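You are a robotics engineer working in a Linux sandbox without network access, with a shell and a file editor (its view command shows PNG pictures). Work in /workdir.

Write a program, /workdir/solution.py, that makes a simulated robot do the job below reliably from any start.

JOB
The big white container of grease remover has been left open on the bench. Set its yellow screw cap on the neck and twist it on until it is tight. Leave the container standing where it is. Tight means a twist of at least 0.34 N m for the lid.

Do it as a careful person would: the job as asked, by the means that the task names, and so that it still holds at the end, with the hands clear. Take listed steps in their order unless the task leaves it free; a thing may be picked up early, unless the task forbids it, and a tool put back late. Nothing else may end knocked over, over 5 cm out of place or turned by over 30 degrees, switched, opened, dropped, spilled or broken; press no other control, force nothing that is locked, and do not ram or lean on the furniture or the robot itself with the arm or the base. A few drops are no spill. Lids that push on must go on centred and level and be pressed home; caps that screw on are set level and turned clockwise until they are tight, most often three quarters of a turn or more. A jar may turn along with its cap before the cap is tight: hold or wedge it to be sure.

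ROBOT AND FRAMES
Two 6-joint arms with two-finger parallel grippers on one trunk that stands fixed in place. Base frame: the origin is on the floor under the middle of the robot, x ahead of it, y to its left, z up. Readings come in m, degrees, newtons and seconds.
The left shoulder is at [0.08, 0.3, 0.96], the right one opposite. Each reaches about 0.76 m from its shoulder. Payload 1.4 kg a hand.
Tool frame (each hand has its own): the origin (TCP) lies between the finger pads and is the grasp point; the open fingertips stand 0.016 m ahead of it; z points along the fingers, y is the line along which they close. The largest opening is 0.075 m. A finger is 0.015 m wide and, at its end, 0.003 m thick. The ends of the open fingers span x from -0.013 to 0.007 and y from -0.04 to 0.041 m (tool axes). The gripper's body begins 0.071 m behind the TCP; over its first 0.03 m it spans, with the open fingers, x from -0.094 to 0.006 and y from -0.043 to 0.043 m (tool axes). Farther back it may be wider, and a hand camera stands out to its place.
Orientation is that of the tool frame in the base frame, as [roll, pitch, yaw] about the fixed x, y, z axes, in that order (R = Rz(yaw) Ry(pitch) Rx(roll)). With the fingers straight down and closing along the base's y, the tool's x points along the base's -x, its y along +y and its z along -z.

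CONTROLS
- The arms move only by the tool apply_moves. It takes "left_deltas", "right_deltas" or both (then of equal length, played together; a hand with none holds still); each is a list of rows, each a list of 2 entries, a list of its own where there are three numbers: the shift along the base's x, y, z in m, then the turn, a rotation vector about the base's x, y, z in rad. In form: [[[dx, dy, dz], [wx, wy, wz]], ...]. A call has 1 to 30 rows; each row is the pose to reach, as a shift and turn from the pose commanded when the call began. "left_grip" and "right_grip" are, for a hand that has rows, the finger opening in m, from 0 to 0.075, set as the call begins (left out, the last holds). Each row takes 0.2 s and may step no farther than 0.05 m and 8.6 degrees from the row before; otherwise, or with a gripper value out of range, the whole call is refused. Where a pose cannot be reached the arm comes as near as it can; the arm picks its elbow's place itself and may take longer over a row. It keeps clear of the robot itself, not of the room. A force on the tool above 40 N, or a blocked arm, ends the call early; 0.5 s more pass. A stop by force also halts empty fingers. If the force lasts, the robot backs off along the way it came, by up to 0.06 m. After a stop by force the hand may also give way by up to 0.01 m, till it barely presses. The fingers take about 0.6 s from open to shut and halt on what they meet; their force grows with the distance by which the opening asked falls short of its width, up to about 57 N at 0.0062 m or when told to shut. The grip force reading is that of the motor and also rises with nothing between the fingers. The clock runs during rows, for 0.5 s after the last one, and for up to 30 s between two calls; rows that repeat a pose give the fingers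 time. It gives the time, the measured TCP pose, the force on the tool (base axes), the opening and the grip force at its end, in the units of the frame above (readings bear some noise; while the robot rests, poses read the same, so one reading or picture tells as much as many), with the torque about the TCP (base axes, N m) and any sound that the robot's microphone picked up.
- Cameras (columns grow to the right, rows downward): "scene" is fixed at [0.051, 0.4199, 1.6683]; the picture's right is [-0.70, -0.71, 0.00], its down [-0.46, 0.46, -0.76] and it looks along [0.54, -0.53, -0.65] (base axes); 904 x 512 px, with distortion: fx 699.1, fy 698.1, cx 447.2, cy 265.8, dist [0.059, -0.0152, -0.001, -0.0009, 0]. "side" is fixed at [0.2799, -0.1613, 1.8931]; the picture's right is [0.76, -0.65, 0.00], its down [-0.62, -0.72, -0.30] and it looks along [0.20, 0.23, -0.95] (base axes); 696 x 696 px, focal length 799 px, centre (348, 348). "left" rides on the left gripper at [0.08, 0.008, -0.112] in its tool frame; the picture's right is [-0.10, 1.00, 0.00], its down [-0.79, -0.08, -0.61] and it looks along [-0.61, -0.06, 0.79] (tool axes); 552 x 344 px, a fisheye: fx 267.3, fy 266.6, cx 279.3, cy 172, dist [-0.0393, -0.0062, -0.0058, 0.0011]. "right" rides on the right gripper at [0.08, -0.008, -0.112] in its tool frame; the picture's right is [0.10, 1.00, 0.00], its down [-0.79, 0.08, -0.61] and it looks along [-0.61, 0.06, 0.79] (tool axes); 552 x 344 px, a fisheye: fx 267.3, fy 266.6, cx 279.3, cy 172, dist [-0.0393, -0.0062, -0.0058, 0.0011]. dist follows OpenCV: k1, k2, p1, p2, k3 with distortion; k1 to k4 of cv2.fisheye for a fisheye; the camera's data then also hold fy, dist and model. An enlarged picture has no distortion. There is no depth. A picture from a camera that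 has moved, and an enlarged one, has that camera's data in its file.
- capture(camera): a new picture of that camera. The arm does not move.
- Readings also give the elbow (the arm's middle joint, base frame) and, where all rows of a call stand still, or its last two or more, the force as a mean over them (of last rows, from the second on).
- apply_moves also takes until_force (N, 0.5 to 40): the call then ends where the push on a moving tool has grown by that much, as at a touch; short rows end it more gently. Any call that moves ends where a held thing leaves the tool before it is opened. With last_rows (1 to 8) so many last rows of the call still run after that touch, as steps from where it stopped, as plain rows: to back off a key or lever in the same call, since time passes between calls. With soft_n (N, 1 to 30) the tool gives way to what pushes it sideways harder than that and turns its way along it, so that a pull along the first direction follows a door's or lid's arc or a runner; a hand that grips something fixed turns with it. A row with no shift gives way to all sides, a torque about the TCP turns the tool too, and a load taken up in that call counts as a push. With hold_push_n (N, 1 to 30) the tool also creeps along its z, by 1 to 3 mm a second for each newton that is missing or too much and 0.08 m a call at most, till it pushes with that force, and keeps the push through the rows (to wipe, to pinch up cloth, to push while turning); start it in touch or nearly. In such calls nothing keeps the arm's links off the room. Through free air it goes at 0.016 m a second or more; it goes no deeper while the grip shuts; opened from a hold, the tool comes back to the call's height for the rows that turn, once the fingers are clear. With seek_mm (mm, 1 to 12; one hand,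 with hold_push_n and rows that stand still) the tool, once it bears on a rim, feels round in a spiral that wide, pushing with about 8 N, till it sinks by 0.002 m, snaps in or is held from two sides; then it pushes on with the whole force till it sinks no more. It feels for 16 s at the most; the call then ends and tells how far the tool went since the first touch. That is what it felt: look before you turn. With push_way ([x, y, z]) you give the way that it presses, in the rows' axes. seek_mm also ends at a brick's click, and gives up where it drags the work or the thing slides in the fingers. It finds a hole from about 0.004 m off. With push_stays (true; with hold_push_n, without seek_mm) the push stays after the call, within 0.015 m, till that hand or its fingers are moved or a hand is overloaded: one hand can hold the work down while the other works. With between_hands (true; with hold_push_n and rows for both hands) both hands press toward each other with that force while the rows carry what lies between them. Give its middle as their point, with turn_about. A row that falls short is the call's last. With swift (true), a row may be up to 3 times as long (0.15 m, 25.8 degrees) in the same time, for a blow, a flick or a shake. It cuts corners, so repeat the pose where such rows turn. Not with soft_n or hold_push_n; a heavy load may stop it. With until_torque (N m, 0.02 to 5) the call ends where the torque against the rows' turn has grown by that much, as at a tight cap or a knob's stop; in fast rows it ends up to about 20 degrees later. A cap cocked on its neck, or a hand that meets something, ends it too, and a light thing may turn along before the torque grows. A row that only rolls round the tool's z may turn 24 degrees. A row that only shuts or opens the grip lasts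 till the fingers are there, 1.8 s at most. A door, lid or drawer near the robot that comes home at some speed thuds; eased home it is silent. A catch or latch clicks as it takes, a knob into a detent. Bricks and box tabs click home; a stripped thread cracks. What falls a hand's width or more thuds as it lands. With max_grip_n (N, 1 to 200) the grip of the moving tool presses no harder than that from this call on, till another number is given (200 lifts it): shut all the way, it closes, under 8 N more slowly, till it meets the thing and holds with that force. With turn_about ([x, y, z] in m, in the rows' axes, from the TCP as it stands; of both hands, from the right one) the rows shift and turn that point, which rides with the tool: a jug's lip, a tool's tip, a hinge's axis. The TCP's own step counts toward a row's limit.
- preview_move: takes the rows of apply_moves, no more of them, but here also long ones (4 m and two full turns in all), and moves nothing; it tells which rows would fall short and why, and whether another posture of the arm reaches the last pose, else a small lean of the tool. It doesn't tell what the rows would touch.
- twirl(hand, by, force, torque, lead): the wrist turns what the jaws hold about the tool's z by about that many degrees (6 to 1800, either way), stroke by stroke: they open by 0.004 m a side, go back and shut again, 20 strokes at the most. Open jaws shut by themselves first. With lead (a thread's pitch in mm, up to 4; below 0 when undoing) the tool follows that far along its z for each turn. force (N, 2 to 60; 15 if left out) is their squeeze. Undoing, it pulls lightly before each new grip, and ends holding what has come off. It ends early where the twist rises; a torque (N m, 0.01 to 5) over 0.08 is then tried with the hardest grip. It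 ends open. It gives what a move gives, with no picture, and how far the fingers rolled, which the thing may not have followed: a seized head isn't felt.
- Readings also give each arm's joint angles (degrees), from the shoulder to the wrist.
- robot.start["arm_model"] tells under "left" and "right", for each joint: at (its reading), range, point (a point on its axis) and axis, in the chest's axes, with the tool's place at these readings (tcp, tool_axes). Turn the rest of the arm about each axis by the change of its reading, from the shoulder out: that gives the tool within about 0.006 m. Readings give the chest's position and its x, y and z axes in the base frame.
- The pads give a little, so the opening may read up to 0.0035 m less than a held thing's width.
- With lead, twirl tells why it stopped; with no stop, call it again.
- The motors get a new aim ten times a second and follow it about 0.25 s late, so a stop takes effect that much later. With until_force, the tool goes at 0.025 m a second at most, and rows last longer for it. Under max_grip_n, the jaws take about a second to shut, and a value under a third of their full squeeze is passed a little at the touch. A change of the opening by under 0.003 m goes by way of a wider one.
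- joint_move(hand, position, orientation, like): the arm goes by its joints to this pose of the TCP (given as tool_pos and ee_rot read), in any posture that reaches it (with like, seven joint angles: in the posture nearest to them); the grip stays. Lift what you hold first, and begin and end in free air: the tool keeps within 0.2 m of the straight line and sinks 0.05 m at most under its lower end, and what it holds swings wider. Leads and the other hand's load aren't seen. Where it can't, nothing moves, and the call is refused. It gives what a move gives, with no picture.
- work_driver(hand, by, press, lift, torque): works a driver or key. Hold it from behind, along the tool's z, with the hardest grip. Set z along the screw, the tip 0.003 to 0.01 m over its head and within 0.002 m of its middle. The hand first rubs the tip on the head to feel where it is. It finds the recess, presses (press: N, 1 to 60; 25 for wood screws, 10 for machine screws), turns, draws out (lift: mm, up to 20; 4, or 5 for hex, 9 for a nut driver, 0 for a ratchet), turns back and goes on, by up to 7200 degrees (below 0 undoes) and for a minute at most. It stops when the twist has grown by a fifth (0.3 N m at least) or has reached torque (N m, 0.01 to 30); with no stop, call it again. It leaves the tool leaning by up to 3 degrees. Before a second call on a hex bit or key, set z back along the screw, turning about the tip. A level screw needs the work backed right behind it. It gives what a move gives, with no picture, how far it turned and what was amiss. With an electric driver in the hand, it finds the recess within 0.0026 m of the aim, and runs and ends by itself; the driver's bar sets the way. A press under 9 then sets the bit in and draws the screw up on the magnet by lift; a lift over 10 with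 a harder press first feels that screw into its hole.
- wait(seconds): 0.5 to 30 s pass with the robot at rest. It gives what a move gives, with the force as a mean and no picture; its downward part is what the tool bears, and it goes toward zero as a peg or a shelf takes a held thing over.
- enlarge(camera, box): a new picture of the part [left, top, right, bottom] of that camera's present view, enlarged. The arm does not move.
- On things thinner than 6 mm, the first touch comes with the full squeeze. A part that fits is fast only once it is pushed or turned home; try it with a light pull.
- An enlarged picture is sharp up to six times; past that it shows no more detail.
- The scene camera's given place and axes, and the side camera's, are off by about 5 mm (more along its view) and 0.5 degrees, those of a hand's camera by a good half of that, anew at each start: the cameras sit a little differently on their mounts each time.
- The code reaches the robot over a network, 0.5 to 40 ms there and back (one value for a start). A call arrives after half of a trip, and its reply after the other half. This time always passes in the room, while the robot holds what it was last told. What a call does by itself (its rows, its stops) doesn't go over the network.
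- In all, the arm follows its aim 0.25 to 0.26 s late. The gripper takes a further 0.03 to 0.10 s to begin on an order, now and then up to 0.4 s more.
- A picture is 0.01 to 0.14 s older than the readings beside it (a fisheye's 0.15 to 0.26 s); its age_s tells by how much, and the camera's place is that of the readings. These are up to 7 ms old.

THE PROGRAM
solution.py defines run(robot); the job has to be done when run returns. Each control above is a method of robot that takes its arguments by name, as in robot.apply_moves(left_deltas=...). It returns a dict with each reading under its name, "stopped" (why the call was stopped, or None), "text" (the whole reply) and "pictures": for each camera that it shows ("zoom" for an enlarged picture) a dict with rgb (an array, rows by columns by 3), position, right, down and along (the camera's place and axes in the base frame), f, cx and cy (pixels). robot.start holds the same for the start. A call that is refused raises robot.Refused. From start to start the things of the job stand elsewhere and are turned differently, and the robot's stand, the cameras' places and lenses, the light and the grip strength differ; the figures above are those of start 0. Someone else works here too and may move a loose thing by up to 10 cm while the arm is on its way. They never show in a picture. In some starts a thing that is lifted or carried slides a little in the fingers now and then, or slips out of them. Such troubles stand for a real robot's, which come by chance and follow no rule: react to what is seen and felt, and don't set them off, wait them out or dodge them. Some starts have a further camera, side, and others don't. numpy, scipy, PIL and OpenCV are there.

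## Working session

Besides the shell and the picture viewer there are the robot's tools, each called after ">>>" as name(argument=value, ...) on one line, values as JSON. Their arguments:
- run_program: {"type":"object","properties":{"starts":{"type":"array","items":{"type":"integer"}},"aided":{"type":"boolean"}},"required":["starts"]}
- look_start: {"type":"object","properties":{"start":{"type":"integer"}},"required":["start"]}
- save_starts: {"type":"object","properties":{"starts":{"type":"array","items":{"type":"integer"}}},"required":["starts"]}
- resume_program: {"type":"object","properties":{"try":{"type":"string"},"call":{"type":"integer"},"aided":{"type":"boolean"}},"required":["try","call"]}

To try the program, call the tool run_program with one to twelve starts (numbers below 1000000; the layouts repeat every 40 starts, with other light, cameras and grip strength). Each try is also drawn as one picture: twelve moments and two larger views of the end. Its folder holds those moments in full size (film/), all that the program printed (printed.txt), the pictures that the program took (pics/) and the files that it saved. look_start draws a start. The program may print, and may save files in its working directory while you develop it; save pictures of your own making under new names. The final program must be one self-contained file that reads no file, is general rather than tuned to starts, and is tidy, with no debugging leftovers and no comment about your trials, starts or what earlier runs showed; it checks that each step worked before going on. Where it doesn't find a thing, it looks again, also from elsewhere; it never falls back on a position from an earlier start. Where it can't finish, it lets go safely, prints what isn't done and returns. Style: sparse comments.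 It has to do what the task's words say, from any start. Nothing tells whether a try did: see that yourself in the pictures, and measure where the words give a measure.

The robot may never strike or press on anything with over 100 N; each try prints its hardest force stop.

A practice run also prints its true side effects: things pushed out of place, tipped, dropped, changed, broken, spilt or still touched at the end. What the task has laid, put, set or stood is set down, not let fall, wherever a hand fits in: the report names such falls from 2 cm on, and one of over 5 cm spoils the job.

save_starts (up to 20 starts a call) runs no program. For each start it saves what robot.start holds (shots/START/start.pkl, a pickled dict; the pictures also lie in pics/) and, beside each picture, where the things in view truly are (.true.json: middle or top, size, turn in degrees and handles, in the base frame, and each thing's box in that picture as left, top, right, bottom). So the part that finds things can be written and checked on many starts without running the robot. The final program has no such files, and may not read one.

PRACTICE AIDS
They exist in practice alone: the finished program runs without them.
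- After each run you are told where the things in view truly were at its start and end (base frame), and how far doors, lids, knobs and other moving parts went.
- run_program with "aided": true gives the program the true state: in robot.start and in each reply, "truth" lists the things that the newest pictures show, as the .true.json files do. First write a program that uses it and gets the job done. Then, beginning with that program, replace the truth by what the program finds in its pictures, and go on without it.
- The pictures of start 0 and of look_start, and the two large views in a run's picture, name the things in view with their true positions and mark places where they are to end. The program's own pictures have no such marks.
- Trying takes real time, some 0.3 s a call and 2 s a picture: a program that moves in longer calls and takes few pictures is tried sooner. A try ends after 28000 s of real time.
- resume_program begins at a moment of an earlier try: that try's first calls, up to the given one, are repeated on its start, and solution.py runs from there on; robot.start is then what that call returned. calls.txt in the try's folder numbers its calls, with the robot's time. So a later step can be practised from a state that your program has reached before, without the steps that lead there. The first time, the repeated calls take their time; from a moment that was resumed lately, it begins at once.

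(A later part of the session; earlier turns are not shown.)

```bash
cd /workdir; ls runs runs/003_start0 runs/003_start0/pics runs/003_start0/film; cat runs/003_start0/calls.txt | cut -c1-200; head -c 3500 runs/003_start0/printed.txt | tail -c 2600
```

```text
runs:
003_start0

runs/003_start0:
calls.txt
film
film.png
pics
printed.txt
solution.py

runs/003_start0/film:
00_0s.png
01_0s.png
02_0s.png
03_4s.png
04_4s.png
05_4s.png
06_4s.png
07_4s.png
08_4s.png
09_4s.png
10_4s.png
11_4s.png

runs/003_start0/pics:
000_left.json
000_left.png
000_right.json
000_right.png
000_scene.json
000_scene.png
000_side.json
000_side.png
001_zoom.json
001_zoom.png
002_zoom.json
002_zoom.png
003_zoom.json
003_zoom.png
004_zoom.json
004_zoom.png
005_zoom.json
005_zoom.png
006_zoom.json
006_zoom.png
010_scene.json
010_scene.png
1 0.0 s enlarge
2 0.1 s enlarge
3 0.1 s enlarge
4 0.1 s enlarge
5 0.1 s enlarge
6 0.1 s enlarge
7 0.2 s preview_move
8 2.9 s apply_moves
9 4.4 s wait
10 4.4 s capture
 0.048, 'rgb': (513, 904, 3)} ['stopped', 'text', '5.29 times; it has an f, cx and cy of its own', 'truth', 'pictures']
scene [389, 356, 452, 419] {'position': array([0.051 , 0.4199, 1.6683]), 'right': array([-0.7029, -0.7113,  0.    ]), 'down': array([-0.464 ,  0.4586, -0.7579]), 'along': array([ 0.539 , -0.5327, -0.6524]), 'f': 5705.3, 'cx': 669.6, 'cy': -736.4, 'age_s': 0.034, 'rgb': (513, 904, 3)} ['stopped', 'text', '8.16 times; it has an f, cx and cy of its own', 'truth', 'pictures']
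refused 526 is not a number from 0 to 512
scene [530, 201, 726, 397] {'position': array([0.051 , 0.4199, 1.6683]), 'right': array([-0.7029, -0.7113,  0.    ]), 'down': array([-0.464 ,  0.4586, -0.7579]), 'along': array([ 0.539 , -0.5327, -0.6524]), 'f': 1829.6, 'cx': -18.1, 'cy': 169.6, 'age_s': 0.044, 'rgb': (513, 904, 3)} ['stopped', 'text', '2.62 times; it has an f, cx and cy of its own', 'truth', 'pictures']
side [353, 164, 457, 268] {'position': array([ 0.2799, -0.1613,  1.8931]), 'right': array([ 0.7579, -0.6524,  0.    ]), 'down': array([-0.6216, -0.7222, -0.3033]), 'along': array([ 0.1978,  0.2298, -0.9529]), 'f': 5348.8, 'cx': -33.5, 'cy': 1231.4, 'age_s': 0.042, 'rgb': (696, 696, 3)} ['stopped', 'text', '6.69 times; it has an f, cx and cy of its own', 'truth', 'pictures']
side [421, 354, 492, 425] {'position': array([ 0.2799, -0.1613,  1.8931]), 'right': array([ 0.7579, -0.6524,  0.    ]), 'down': array([-0.6216, -0.7222, -0.3033]), 'along': array([ 0.1978,  0.2298, -0.9529]), 'f': 7834.9, 'cx': -715.6, 'cy': -58.8, 'age_s': 0.029, 'rgb': (696, 696, 3)} ['stopped', 'text', '9.80 times; it has an f, cx and cy of its own', 'truth', 'pictures']
side [244, 110, 551, 417] {'position': array([ 0.2799, -0.1613,  1.8931]), 'right': array([ 0.7579, -0.6524,  0.    ]), 'down': array([-0.6216, -0.7222, -0.3033]), 'along': array([ 0.1978,  0.2298, -0.9529]), 'f': 1812.0, 'cx': 235.8, 'cy': 539.6, 'age_s': 0.039, 'rgb': (696, 696, 3)} ['stopped', 'text', '2.27 times; it has an f, cx and cy of its own', 'truth', 'pictures']
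refused 754 is not a number from 0 to 696
left hand would fall short: row 1, 2, 3, 4 (row 1: joint 4 at its end (1 is at the shoulder); short by 0.125 m and 0.0 degrees; another posture of the arm reaches the last pose)
time_s: 2.9
left_tool_pos: [0.3985, 0.3004, 1.106]
left_ee_rot: [173.8, 87.9, 173.5]
left_contact_force: [1.8, -0.4, -0.7]
left_moment: [-0.05, -0.02, 0.05]
left_grip_width: 0.0751
left_gripper_force: 0.1
left_joint angles: [-0.3, -40.8, 0.0, 144.8, -12.0, 89.4, -0.2]
left_elbow: [-0.092, 0.299, 1.16]
right_tool_pos: [0.3975, -0.3002, 0.
```

```bash
cd /workdir; cat > dev/mont.py <<'E'
import sys, cv2, numpy as np, os
# usage: mont.py out cols width files...
out,cols,w=sys.argv[1],int(sys.argv[2]),int(sys.argv[3]); ims=[]
for f in sys.argv[4:]:
    im=cv2.imread(f); h=int(im.shape[0]*w/im.shape[1]); im=cv2.resize(im,(w,h),interpolation=cv2.INTER_AREA)
    cv2.putText(im,os.path.basename(f)[:-4],(5,16),0,.5,(0,0,255),1); ims.append(im)
rows=[]
for k in range(0,len(ims),cols):
    r=ims[k:k+cols]; H=max(i.shape[0] for i in r)
    r=[np.pad(i,((0,H-i.shape[0]),(0,0),(0,0))) for i in r]+[np.zeros((H,w,3),np.uint8)]*(cols-len(r))
    rows.append(np.hstack(r))
cv2.imwrite(out,np.vstack(rows))
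E
P=runs/003_start0/pics; python3 dev/mont.py dev/v.png 2 800 $P/001_zoom.png $P/002_zoom.png $P/003_zoom.png $P/010_scene.png $P/004_zoom.png $P/006_zoom.png
```

```text
(no output)
```

View /workdir/dev/v.png

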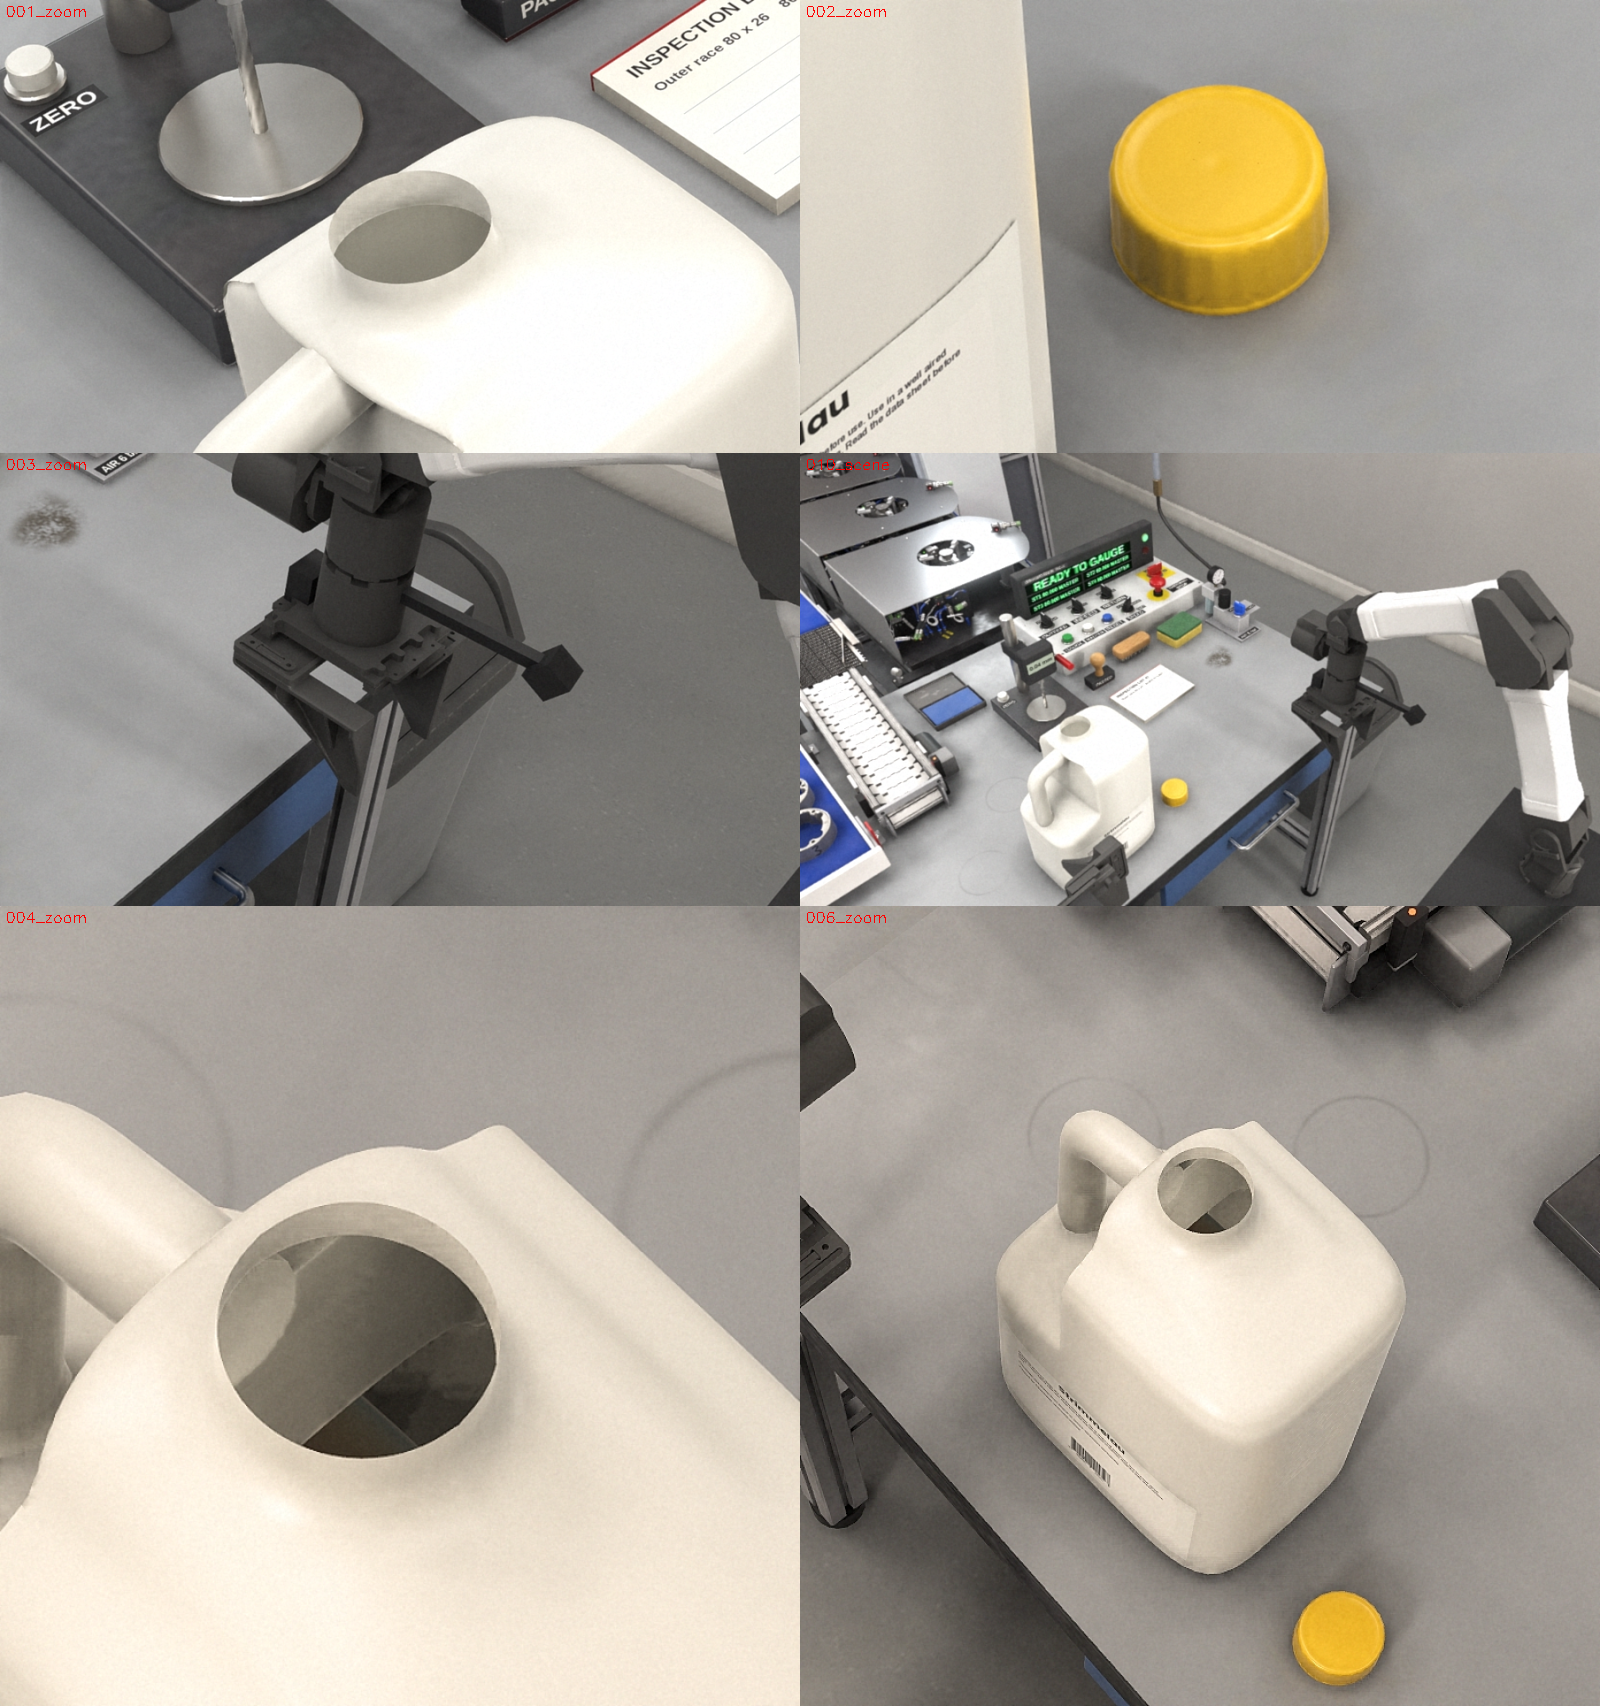

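```bash
cd /workdir; cat > dev/common.py <<'E'
import pickle, json, glob, numpy as np, cv2
def load(i):
    s=pickle.load(open(f'/workdir/shots/{i}/start.pkl','rb')); T={}
    for f in glob.glob(f'/workdir/shots/{i}/pics/*.true.json'):
        for t in json.load(open(f))['things']: T[t['name']]=t
    return s,T
def loadpic(f):
    c={k:(np.array(v) if isinstance(v,list) else v) for k,v in json.load(open(f[:-4]+'.json')).items()}
    c['rgb']=cv2.imread(f)[:,:,::-1].copy(); return c
def project(c,P):
    d=np.asarray(P,float)-c['position']; x,y,z=d@c['right'],d@c['down'],d@c['along']
    k=c.get('dist')
    if c.get('model')=='fisheye':
        r=np.hypot(x,y)+1e-12; t=np.arctan2(r,z); s=t*(1+k[0]*t**2+k[1]*t**4+k[2]*t**6+k[3]*t**8)/r; x,y=x*s,y*s
    else:
        x,y=x/z,y/z
        if k is not None:
            r=x*x+y*y; s=1+k[0]*r+k[1]*r*r+k[4]*r**3
            x,y=x*s+2*k[2]*x*y+k[3]*(r+2*x*x),y*s+k[2]*(r+2*y*y)+2*k[3]*x*y
    return np.stack([c['cx']+c['f']*x,c['cy']+c.get('fy',c['f'])*y],-1)
def ortho(c,z,x0,x1,y0,y1,res):
    X,Y=np.meshgrid(np.arange(x1,x0,-res),np.arange(y1,y0,-res),indexing='ij')
    uv=project(c,np.stack([X,Y,np.full_like(X,z)],-1)).astype(np.float32)
    return cv2.remap(c['rgb'],uv[...,0],uv[...,1],cv2.INTER_LINEAR)
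E
cd dev; python3 - <<'E'
from common import *
# mean of all views warped to planes in the container's frame
out=[]
for cam in ('side','scene'):
  row=[]
  for z in (1.083,1.05,0.96):
    acc=[]
    for i in range(40):
        s,T=load(i); c=s['pictures'][cam]; t=T['grease remover container']; a=np.radians(t['yaw'])
        U,V=np.meshgrid(np.arange(-.125,.125,.0005),np.arange(-.1,.1,.0005))
        P=np.stack([t['centre'][0]+U*np.cos(a)-V*np.sin(a),t['centre'][1]+U*np.sin(a)+V*np.cos(a),np.full_like(U,z)],-1)
        uv=project(c,P).astype(np.float32); acc.append(cv2.remap(c['rgb'],uv[...,0],uv[...,1],cv2.INTER_LINEAR))
    im=np.mean(acc,0).astype(np.uint8); cv2.drawMarker(im,(250,200),(255,0,0)); cv2.rectangle(im,(250-185,200-128),(250+185,200+128),(0,255,0)); row.append(im)
  out.append(np.hstack(row))
row=[]
for i in (0,14,2):
    s,T=load(i); im=ortho(s['pictures']['side'],.8,.4,.8,-.25,.25,.001)
    for x in (.5,.6): cv2.line(im,(0,int((.8-x)*1000)),(30,int((.8-x)*1000)),(255,0,0))
    row.append(im[:400,:500])
out.append(np.hstack(row))
cv2.imwrite('v.png',np.vstack(out)[:,:,::-1])
E
```

```text
(no output)
```

View /workdir/dev/v.png

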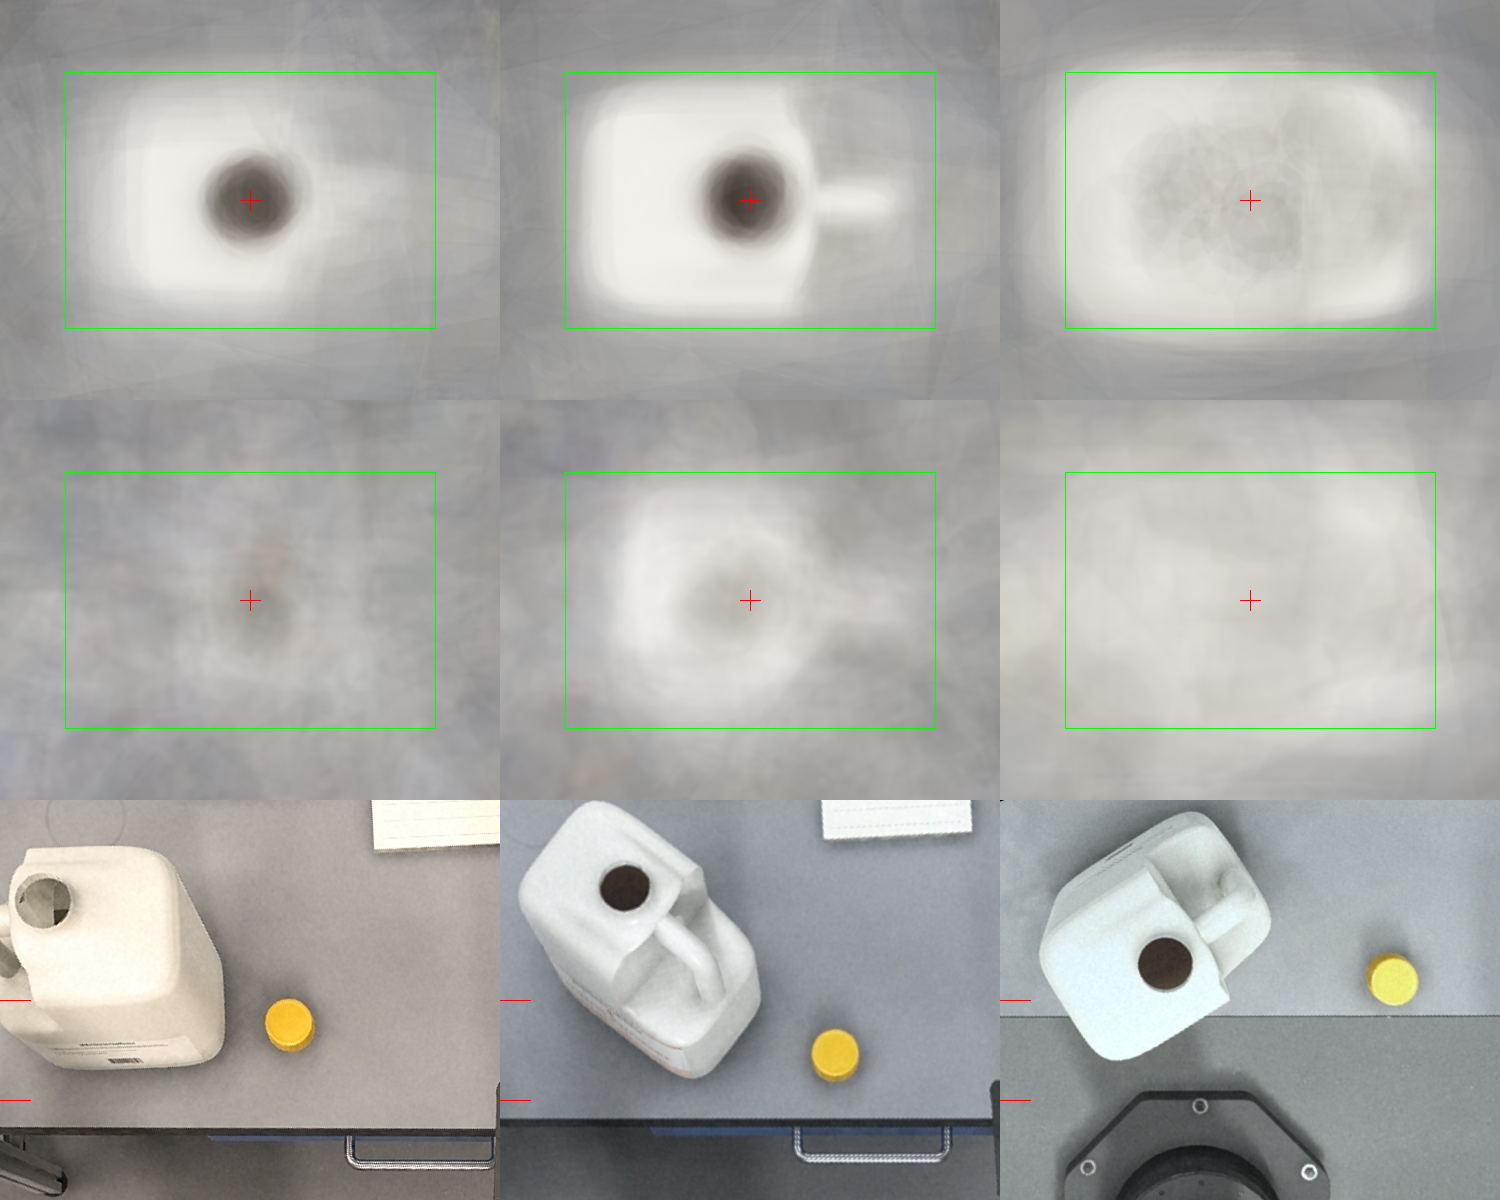

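```bash
cd /workdir; cat > dev/xlib.py <<'E'
import numpy as np, cv2, pickle
from scipy.spatial.transform import Rotation as Rot
np.set_printoptions(precision=4, suppress=True, linewidth=200)
UP=np.array([0,0,1.])
def rot(v): return Rot.from_rotvec(v).as_matrix()
def rv(R): return Rot.from_matrix(R).as_rotvec()
def tool(yaw,phi):
    y,p=np.radians(yaw),np.radians(phi)
    z=np.array([np.cos(y)*np.cos(p),np.sin(y)*np.cos(p),-np.sin(p)]); Y=np.array([-np.sin(y),np.cos(y),0])
    return np.c_[np.cross(Y,z),Y,z]
def angles(R):
    return np.degrees([np.arctan2(-R[0,1],R[1,1]), np.arctan2(-R[2,2],-R[2,0]), np.arcsin(R[2,1])]).round(1)
def project(c,P):
    d=np.asarray(P,float)-c['position']; x,y,z=d@c['right'],d@c['down'],d@c['along']
    k=c.get('dist')
    if c.get('model')=='fisheye':
        r=np.hypot(x,y)+1e-12; t=np.arctan2(r,z); s=t*(1+k[0]*t**2+k[1]*t**4+k[2]*t**6+k[3]*t**8)/r; x,y=x*s,y*s
    else:
        x,y=x/z,y/z
        if k is not None:
            r=x*x+y*y; s=1+k[0]*r+k[1]*r*r+k[4]*r**3
            x,y=x*s+2*k[2]*x*y+k[3]*(r+2*x*x),y*s+k[2]*(r+2*y*y)+2*k[3]*x*y
    return np.stack([c['cx']+c['f']*x,c['cy']+c.get('fy',c['f'])*y],-1)
class Bot:
    def __init__(s,robot):
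        s.r=robot; s.o=robot.start; s.cams=dict(robot.start.get('pictures',{})); s.T={}; s.take(robot.start)
    def take(s,o):
        if 'left_tool_pos' in o: s.o=o
        for t in o.get('truth',[]) or []: s.T[t['name'].split()[0]]=t
        return o
    def pose(s,h): return np.array(s.o[h+'_tool_pos']),Rot.from_euler('xyz',s.o[h+'_ee_rot'],degrees=True).as_matrix()
    def rows(s,h,poses,step=.03,turn=7):
        p0,R0=s.pose(h); p,R=p0,R0; out=[]
        for q,Q in poses:
            w=rv(Q@R.T); n=max(1,int(np.ceil(max(np.linalg.norm(q-p)/step,np.degrees(np.linalg.norm(w))/turn))))
            out+=[[(p+(q-p)*k/n-p0).tolist(),rv(rot(w*k/n)@R@R0.T).tolist()] for k in range(1,n+1)]
            p,R=q,Q
        return out
    def go(s,h,poses,grip=None,step=.03,turn=7,**kw):
        if grip is not None: kw[h+'_grip']=grip
        return s.take(s.r.apply_moves(**{h+'_deltas':s.rows(h,poses,step,turn)},**kw))
    def rel(s,h,rows,grip=None,**kw):
        if grip is not None: kw[h+'_grip']=grip
        return s.take(s.r.apply_moves(**{h+'_deltas':[[list(map(float,a)),list(map(float,b))] for a,b in rows]},**kw))
    def grip(s,h,w,n=1,**kw): return s.rel(h,[([0,0,0],[0,0,0])]*n,grip=w,**kw)
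    def say(s,h,tag,p=None):
        q,R=s.pose(h); o=s.o; l=s.T.get('lid',{}); c=s.T.get('grease',{})
        print(f"{tag:8s} t={o['time_s']} p={q} ypr={angles(R)}"+(f" err={((q-p)*1e3).round(1)}" if p is not None else '')+f" F={o[h+'_contact_force']} M={o[h+'_moment']} w={o[h+'_grip_width']} g={o[h+'_gripper_force']} q={o[h+'_joint angles']}\n         lid={l.get('centre')} y{l.get('yaw')} t{l.get('tilt')} jug={c.get('centre')} y{c.get('yaw')} t{c.get('tilt')} stop={o.get('stopped')}", {k:v for k,v in o.items() if not k.startswith(('left','right','chest','time','text','truth','pictures','stopped','arm_model'))})
    def cap(s,cam):
        o=s.take(s.r.capture(camera=cam)); s.cams[cam]=o['pictures'][cam]; return s.cams[cam]
    def zoom(s,cam,P,r):
        c=s.cams[cam]; u,v=project(c,P); h=r*c['f']/np.linalg.norm(P-c['position']); H,W=c['rgb'].shape[:2]
        return s.take(s.r.enlarge(camera=cam,box=[max(0,int(u-h)),max(0,int(v-h)),min(W,int(u+h)),min(H,int(v+h))]))['pictures']['zoom']
E
cat > dev/e1.py <<'E'
def run(robot):
    b=Bot(robot); h='right'
    c=np.array(b.T['lid']['centre']); n=np.array(b.T['grease']['centre']); n[2]=1.083
    R=tool(20,8); f=tool(20,0)[:,2]
    p=c-.08*f+.04*UP
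    b.go(h,[(p,R)]); b.say(h,'pre',p)
    for k in range(2): b.go(h,[(p,R)]); b.say(h,'pre',p)
    p=c+.035*UP
    for k in range(2): b.go(h,[(p,R)],step=.015); b.say(h,'over',p)
    b.zoom('scene',c,.1); b.zoom('side',c,.1); b.cap(h)
    p=c+.003*UP
    for k in range(2): b.go(h,[(p,R)],step=.008); b.say(h,'down',p)
    b.zoom('scene',c,.1); b.zoom('side',c,.1); b.cap(h)
    b.grip(h,0,max_grip_n=20); b.say(h,'shut')
    p=c+.08*UP
    b.go(h,[(p,R)]); b.cap(h); b.say(h,'lift',p)
    yaw=np.degrees(np.arctan2(n[1]+.3,n[0]-.06))
    p=n+.05*UP; R=tool(yaw,8)
    b.go(h,[(np.r_[c[:2]-[.04,.04],1.135],R),(p,R)]); b.say(h,'neck',p)
    for k in range(2): b.go(h,[(p,R)]); b.cap('side'); b.say(h,'neck',p)
    p=n+.03*UP
    for dy in (0,25,0,-25,0):
        R=tool(yaw+dy,8)
        b.go(h,[(p,R)]); b.zoom('side',n+.02*UP,.06); b.zoom('scene',n+.02*UP,.06);  b.say(h,f'yaw{dy}',p)
    b.cap(h)
E
cat dev/xlib.py dev/e1.py > solution.py
```

```text
(no output)
```

>>> run_program(starts=[14], aided=true)

```text
start 14: the program ran to its end; ended at 28 s after 37 calls; force stops 0; side effects: none; picture: runs/004_start14/film.png
truly, at the start (base frame, m): grease remover container middle [0.611, 0.083, 0.941], turned -128.0 degrees; lid middle [0.54, -0.09, 0.811], turned -90.0 degrees; tool drawer middle [0.653, -0.13, 0.687], slid to 0.0 (shut 0.0, open 0.36)
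truly, at the end (base frame, m): grease remover container middle [0.611, 0.083, 0.941], turned -128.0 degrees; height gauge lever middle [0.898, 0.007, 0.938], turned to -0.0 degrees (shut 0.0, open 60.0); lid middle [0.549, -0.108, 0.811], turned -84.0 degrees; gauge platen middle [0.9, 0.05, 0.838], slid to -0.0 (shut 0.0, open 0.055); height gauge middle [0.92, 0.05, 0.905], turned -90.0 degrees; inspection pad middle [0.812, -0.15, 0.804], turned -87.0 degrees
truly, parts that move: tool drawer slides from 0 (shut) to 360 (open) mm: 0 at the start, 0 to 0 on the way, 0 at the end; height gauge lever turns from 0 (shut) to 60 (open) degrees: -0 at the start, -0 to -0 on the way, -0 at the end; gauge platen slides from 0 (shut) to 55 (open) mm: -0 at the start, -0 to -0 on the way, -0 at the end
None {}
lift     t=15.4 p=[ 0.5411 -0.0904  0.8864] ypr=[20.2  7.7 -0. ] err=[ 1.1 -0.4 -4.6] F=[3.7, 1.9, -5.3] M=[0.09, -0.11, -0.02] w=0.0 g=0.0 q=[25.0, 33.5, 0.0, 130.0, -65.8, 94.7, 0.6]
         lid=[0.549, -0.108, 0.811] y-84.0 t0 jug=[0.611, 0.083, 0.941] y-128.0 t0 stop=None {}
neck     t=19.6 p=[0.6096 0.0802 1.139 ] ypr=[34.8  7.8 -0.2] err=[-1.4 -2.8  6. ] F=[-11.8, -8.7, -6.2] M=[0.05, -0.12, 0.04] w=0.0 g=0.1 q=[34.7, 39.9, 0.0, 51.8, 6.1, 89.9, -0.2]
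         lid=[0.549, -0.108, 0.811] y-84.0 t0 jug=[0.611, 0.083, 0.941] y-128.0 t0 stop=None {}
neck     t=20.4 p=[0.6109 0.0822 1.134 ] ypr=[34.7  8.1 -0.3] err=[-0.1 -0.8  1. ] F=[-3.1, -3.2, -0.5] M=[-0.06, 0.04, 0.01] w=0.0 g=0.0 q=[34.8, 40.6, 0.0, 51.6, 6.0, 90.1, -0.2]
         lid=[0.549, -0.108, 0.811] y-84.0 t0 jug=[0.611, 0.083, 0.941] y-128.0 t0 stop=None {}
neck     t=21.3 p=[0.6114 0.0838 1.1322] ypr=[34.7  8.2 -0.1] err=[ 0.4  0.8 -0.8] F=[3.8, 2.3, 2.9] M=[-0.12, 0.08, 0.03] w=0.0 g=0.1 q=[34.9, 40.9, 0.0, 51.3, 5.9, 90.1, -0.1]
         lid=[0.549, -0.108, 0.811] y-84.0 t0 jug=[0.611, 0.083, 0.941] y-128.0 t0 stop=None {}
yaw0     t=22.0 p=[0.613  0.0842 1.1039] ypr=[34.7  9.   0. ] err=[ 2.   1.2 -9.1] F=[8.8, 5.9, 3.4] M=[-0.15, 0.12, 0.01] w=0.0 g=0.1 q=[34.8, 40.6, 0.0, 57.5, 0.9, 90.1, 0.0]
         lid=[0.549, -0.108, 0.811] y-84.0 t0 jug=[0.611, 0.083, 0.941] y-128.0 t0 stop=None {}
yaw25    t=23.6 p=[0.607  0.0842 1.1224] ypr=[59.8  6.8  0.4] err=[-4.   1.2  9.4] F=[-12.8, -6.5, -5.2] M=[-0.04, -0.08, -0.09] w=0.0 g=0.0 q=[27.8, 45.3, 0.0, 47.0, 5.8, 58.2, -3.9]
         lid=[0.549, -0.108, 0.811] y-84.0 t0 jug=[0.611, 0.083, 0.941] y-128.0 t0 stop=None {}
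yaw0     t=24.9 p=[0.616 0.083 1.1  ] ypr=[35.   9.2 -0.2] err=[  5.   0. -13.] F=[9.7, 6.1, 3.2] M=[-0.14, 0.05, 0.05] w=0.0 g=0.1 q=[34.4, 41.2, 0.0, 57.3, 0.7, 89.5, -0.2]
         lid=[0.549, -0.108, 0.811] y-84.0 t0 jug=[0.611, 0.083, 0.941] y-128.0 t0 stop=None {}
yaw-25   t=26.3 p=[0.6081 0.0803 1.1252] ypr=[10.   7.2  0.3] err=[-2.9 -2.7 12.2] F=[-10.6, -10.3, -7.1] M=[0.12, -0.13, 0.06] w=0.0 g=0.2 q=[42.0, 45.1, 0.0, 46.3, 7.0, 121.7, 4.7]
         lid=[0.549, -0.108, 0.811] y-84.0 t0 jug=[0.611, 0.083, 0.941] y-128.0 t0 stop=None {}
yaw0     t=27.8 p=[0.6128 0.0879 1.0999] ypr=[34.3  9.   0.1] err=[  1.8   4.9 -13.1] F=[-4.6, -2.6, -3.3] M=[0.1, -0.07, -0.09] w=0.0 g=0.0 q=[35.3, 41.1, 0.0, 57.6, 0.3, 91.0, 0.3]
         lid=[0.549, -0.108, 0.811] y-84.0 t0 jug=[0.611, 0.083, 0.941] y-128.0 t0 stop=None {}
```

```bash
cd /workdir; head -18 runs/004_start14/printed.txt | cut -c1-230; ls runs/004_start14/pics/*.png | xargs -n1 basename | tr '\n' ' '; P=runs/004_start14/pics; python3 dev/mont.py dev/v.png 3 560 $(ls $P/*.png | sed -n 5,10p)
```

```text
pre      t=3.2 p=[ 0.4636 -0.1187  0.8522] ypr=[20.2  8.3  0.3] err=[-1.2 -1.3  1.2] F=[-1.7, -1.0, 1.0] M=[0.03, 0.13, 0.08] w=0.0751 g=0.1 q=[26.3, 34.1, 0.0, 149.7, -85.5, 96.0, 1.2]
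         lid=[0.54, -0.09, 0.811] y-90.0 t0 jug=[0.611, 0.083, 0.941] y-128.0 t0 stop=None {}
pre      t=3.9 p=[ 0.4643 -0.1172  0.8502] ypr=[20.2  8.3  0.2] err=[-0.5  0.2 -0.8] F=[-1.9, -1.3, 2.6] M=[0.02, 0.07, 0.06] w=0.0751 g=0.1 q=[26.6, 34.7, 0.0, 149.3, -85.6, 96.3, 1.2]
         lid=[0.54, -0.09, 0.811] y-90.0 t0 jug=[0.611, 0.083, 0.941] y-128.0 t0 stop=None {}
pre      t=4.6 p=[ 0.4655 -0.1171  0.8518] ypr=[19.8  7.9 -0.2] err=[0.7 0.3 0.8] F=[-1.2, -1.1, 2.0] M=[0.09, -0.03, 0.05] w=0.0751 g=0.0 q=[26.8, 34.7, 0.0, 149.2, -85.9, 97.0, 0.8]
         lid=[0.54, -0.09, 0.811] y-90.0 t0 jug=[0.611, 0.083, 0.941] y-128.0 t0 stop=None {}
over     t=6.3 p=[ 0.5393 -0.0879  0.8502] ypr=[19.6  6.8 -0.1] err=[-0.7  2.1  4.2] F=[-4.1, -0.9, 3.4] M=[0.09, -0.09, -0.06] w=0.0751 g=0.0 q=[25.8, 42.0, 0.0, 129.7, -74.8, 96.2, 0.6]
         lid=[0.54, -0.09, 0.811] y-90.0 t0 jug=[0.611, 0.083, 0.941] y-128.0 t0 stop=None {}
over     t=7.0 p=[ 0.5404 -0.0905  0.8431] ypr=[20.1  8.4 -0.1] err=[ 0.4 -0.5 -2.9] F=[-2.1, -0.3, 0.4] M=[0.04, -0.08, -0.04] w=0.0751 g=0.0 q=[25.1, 42.2, 0.0, 129.2, -73.0, 94.9, 0.7]
         lid=[0.54, -0.09, 0.811] y-90.0 t0 jug=[0.611, 0.083, 0.941] y-128.0 t0 stop=None {}
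down     t=8.4 p=[ 0.539  -0.0908  0.8122] ypr=[20.   8.8 -0.1] err=[-1.  -0.8 -1.8] F=[-2.2, -1.0, 3.1] M=[-0.06, 0.09, -0.02] w=0.0751 g=0.0 q=[25.1, 48.8, 0.0, 128.0, -77.9, 95.0, 0.7]
         lid=[0.54, -0.09, 0.811] y-90.0 t0 jug=[0.611, 0.083, 0.941] y-128.0 t0 stop=None {}
down     t=9.1 p=[ 0.5406 -0.0906  0.8143] ypr=[20.   7.9 -0. ] err=[ 0.6 -0.6  0.3] F=[-2.2, 0.1, 3.8] M=[-0.03, 0.12, -0.06] w=0.0751 g=0.0 q=[25.0, 49.2, 0.0, 127.8, -79.1, 94.9, 0.7]
         lid=[0.54, -0.09, 0.811] y-90.0 t0 jug=[0.611, 0.083, 0.941] y-128.0 t0 stop=None {}
shut     t=14.3 p=[ 0.5415 -0.0895  0.8162] ypr=[20.2  7.4  0.1] F=[-0.5, -0.2, 1.3] M=[0.0, 0.06, -0.01] w=0.0 g=0.0 q=[25.1, 49.3, 0.0, 127.6, -79.5, 94.9, 0.7]
         lid=[0.549, -0.108, 0.811] y-84.0 t0 jug=[0.611, 0.083, 0.941] y-128.0 t0 stop=None {}
lift     t=15.4 p=[ 0.5411 -0.0904  0.8864] ypr=[20.2  7.7 -0. ] err=[ 1.1 -0.4 -4.6] F=[3.7, 1.9, -5.3] M=[0.09, -0.11, -0.02] w=0.0 g=0.0 q=[25.0, 33.5, 0.0, 130.0, -65.8, 94.7, 0.6]
         lid=[0.549, -0.108, 0.811] y-84.0 t0 jug=[0.611, 0.083, 0.941] y-128.0 t0 stop=None {}
000_left.png 000_right.png 000_scene.png 000_side.png 007_zoom.png 008_zoom.png 009_right.png 012_zoom.png 013_zoom.png 014_right.png 018_right.png 022_side.png 024_side.png 026_zoom.png 027_zoom.png 029_zoom.png 030_zoom.png 033_zoom.png 034_zoom.png 036_zoom.png 037_zoom.png 039_zoom.png 040_zoom.png 041_right.png 
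```

View /workdir/dev/v.png

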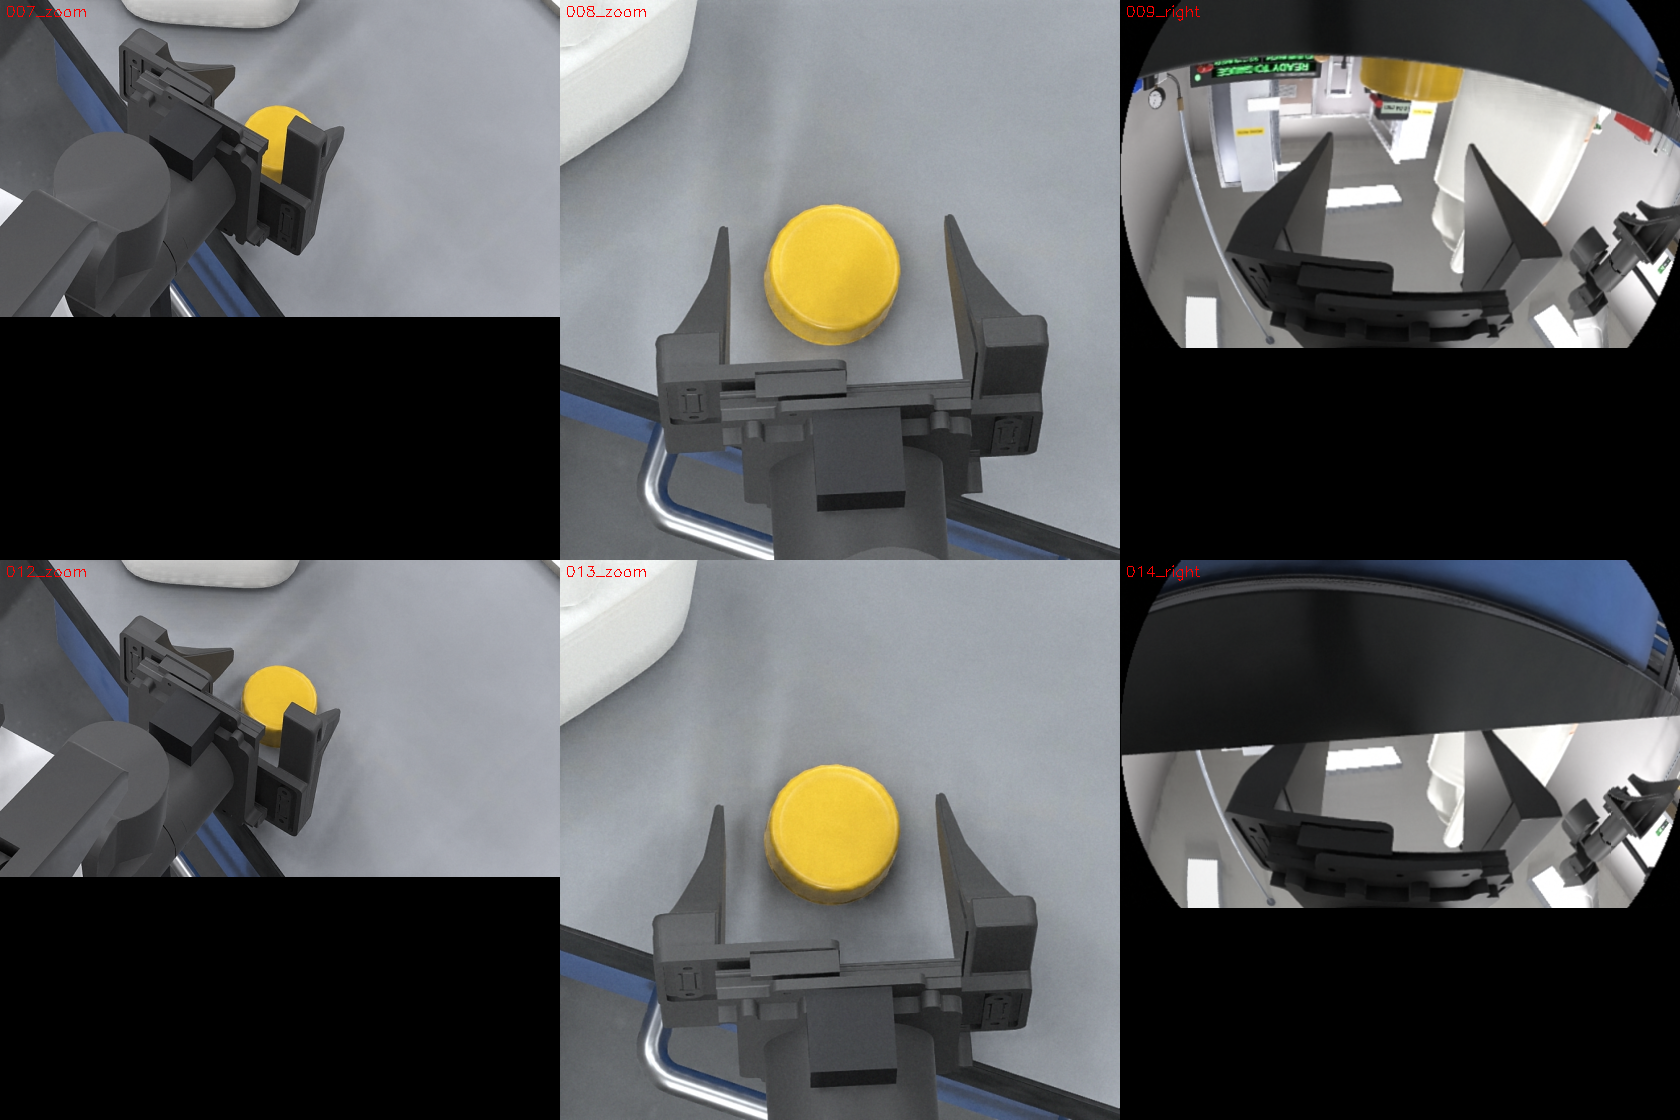

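```bash
cd /workdir; cat runs/004_start14/calls.txt | sed -n 9,17p | tr '\n' ';'; ls runs/004_start14/film; cd dev; python3 - <<'E'
from common import *
from xlib import tool
P='/workdir/runs/004_start14/pics/'
p=np.array([0.5406,-0.0906,0.8143]); R=tool(20,7.9)
ims=[]
for f in ('012_zoom','013_zoom'):
    c=loadpic(P+f+'.png'); im=c['rgb'].copy()
    for y in (-.0375,.0375):
        q=np.array([[.007,y,.016],[-.008,y,.016],[-.013,y,0],[-.013,y,-.03],[.007,y,-.03],[.007,y,.016]])@R.T+p
        cv2.polylines(im,[project(c,q).astype(np.int32)],False,(255,0,0),1)
    a=np.linspace(0,6.3,50)
    for z in (.8,.822):
        cv2.polylines(im,[project(c,np.c_[.54+.024*np.cos(a),-.09+.024*np.sin(a),z+0*a]).astype(np.int32)],False,(0,0,255),1)
    u,v=project(c,p).astype(int); ims.append(cv2.resize(im[max(0,v-220):v+220,u-220:u+220],(700,700)))
cv2.imwrite('v.png',np.hstack(ims)[:,:,::-1])
E
```

```text
9 8.4 s apply_moves;10 9.1 s apply_moves;11 9.1 s enlarge;12 9.2 s enlarge;13 9.2 s capture;14 14.3 s apply_moves;15 15.4 s apply_moves;16 15.4 s capture;17 19.6 s apply_moves;00_0s.png
01_0s.png
02_6s.png
03_6s.png
04_14s.png
05_14s.png
06_20s.png
07_20s.png
08_25s.png
09_25s.png
10_28s.png
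11_28s.png
```

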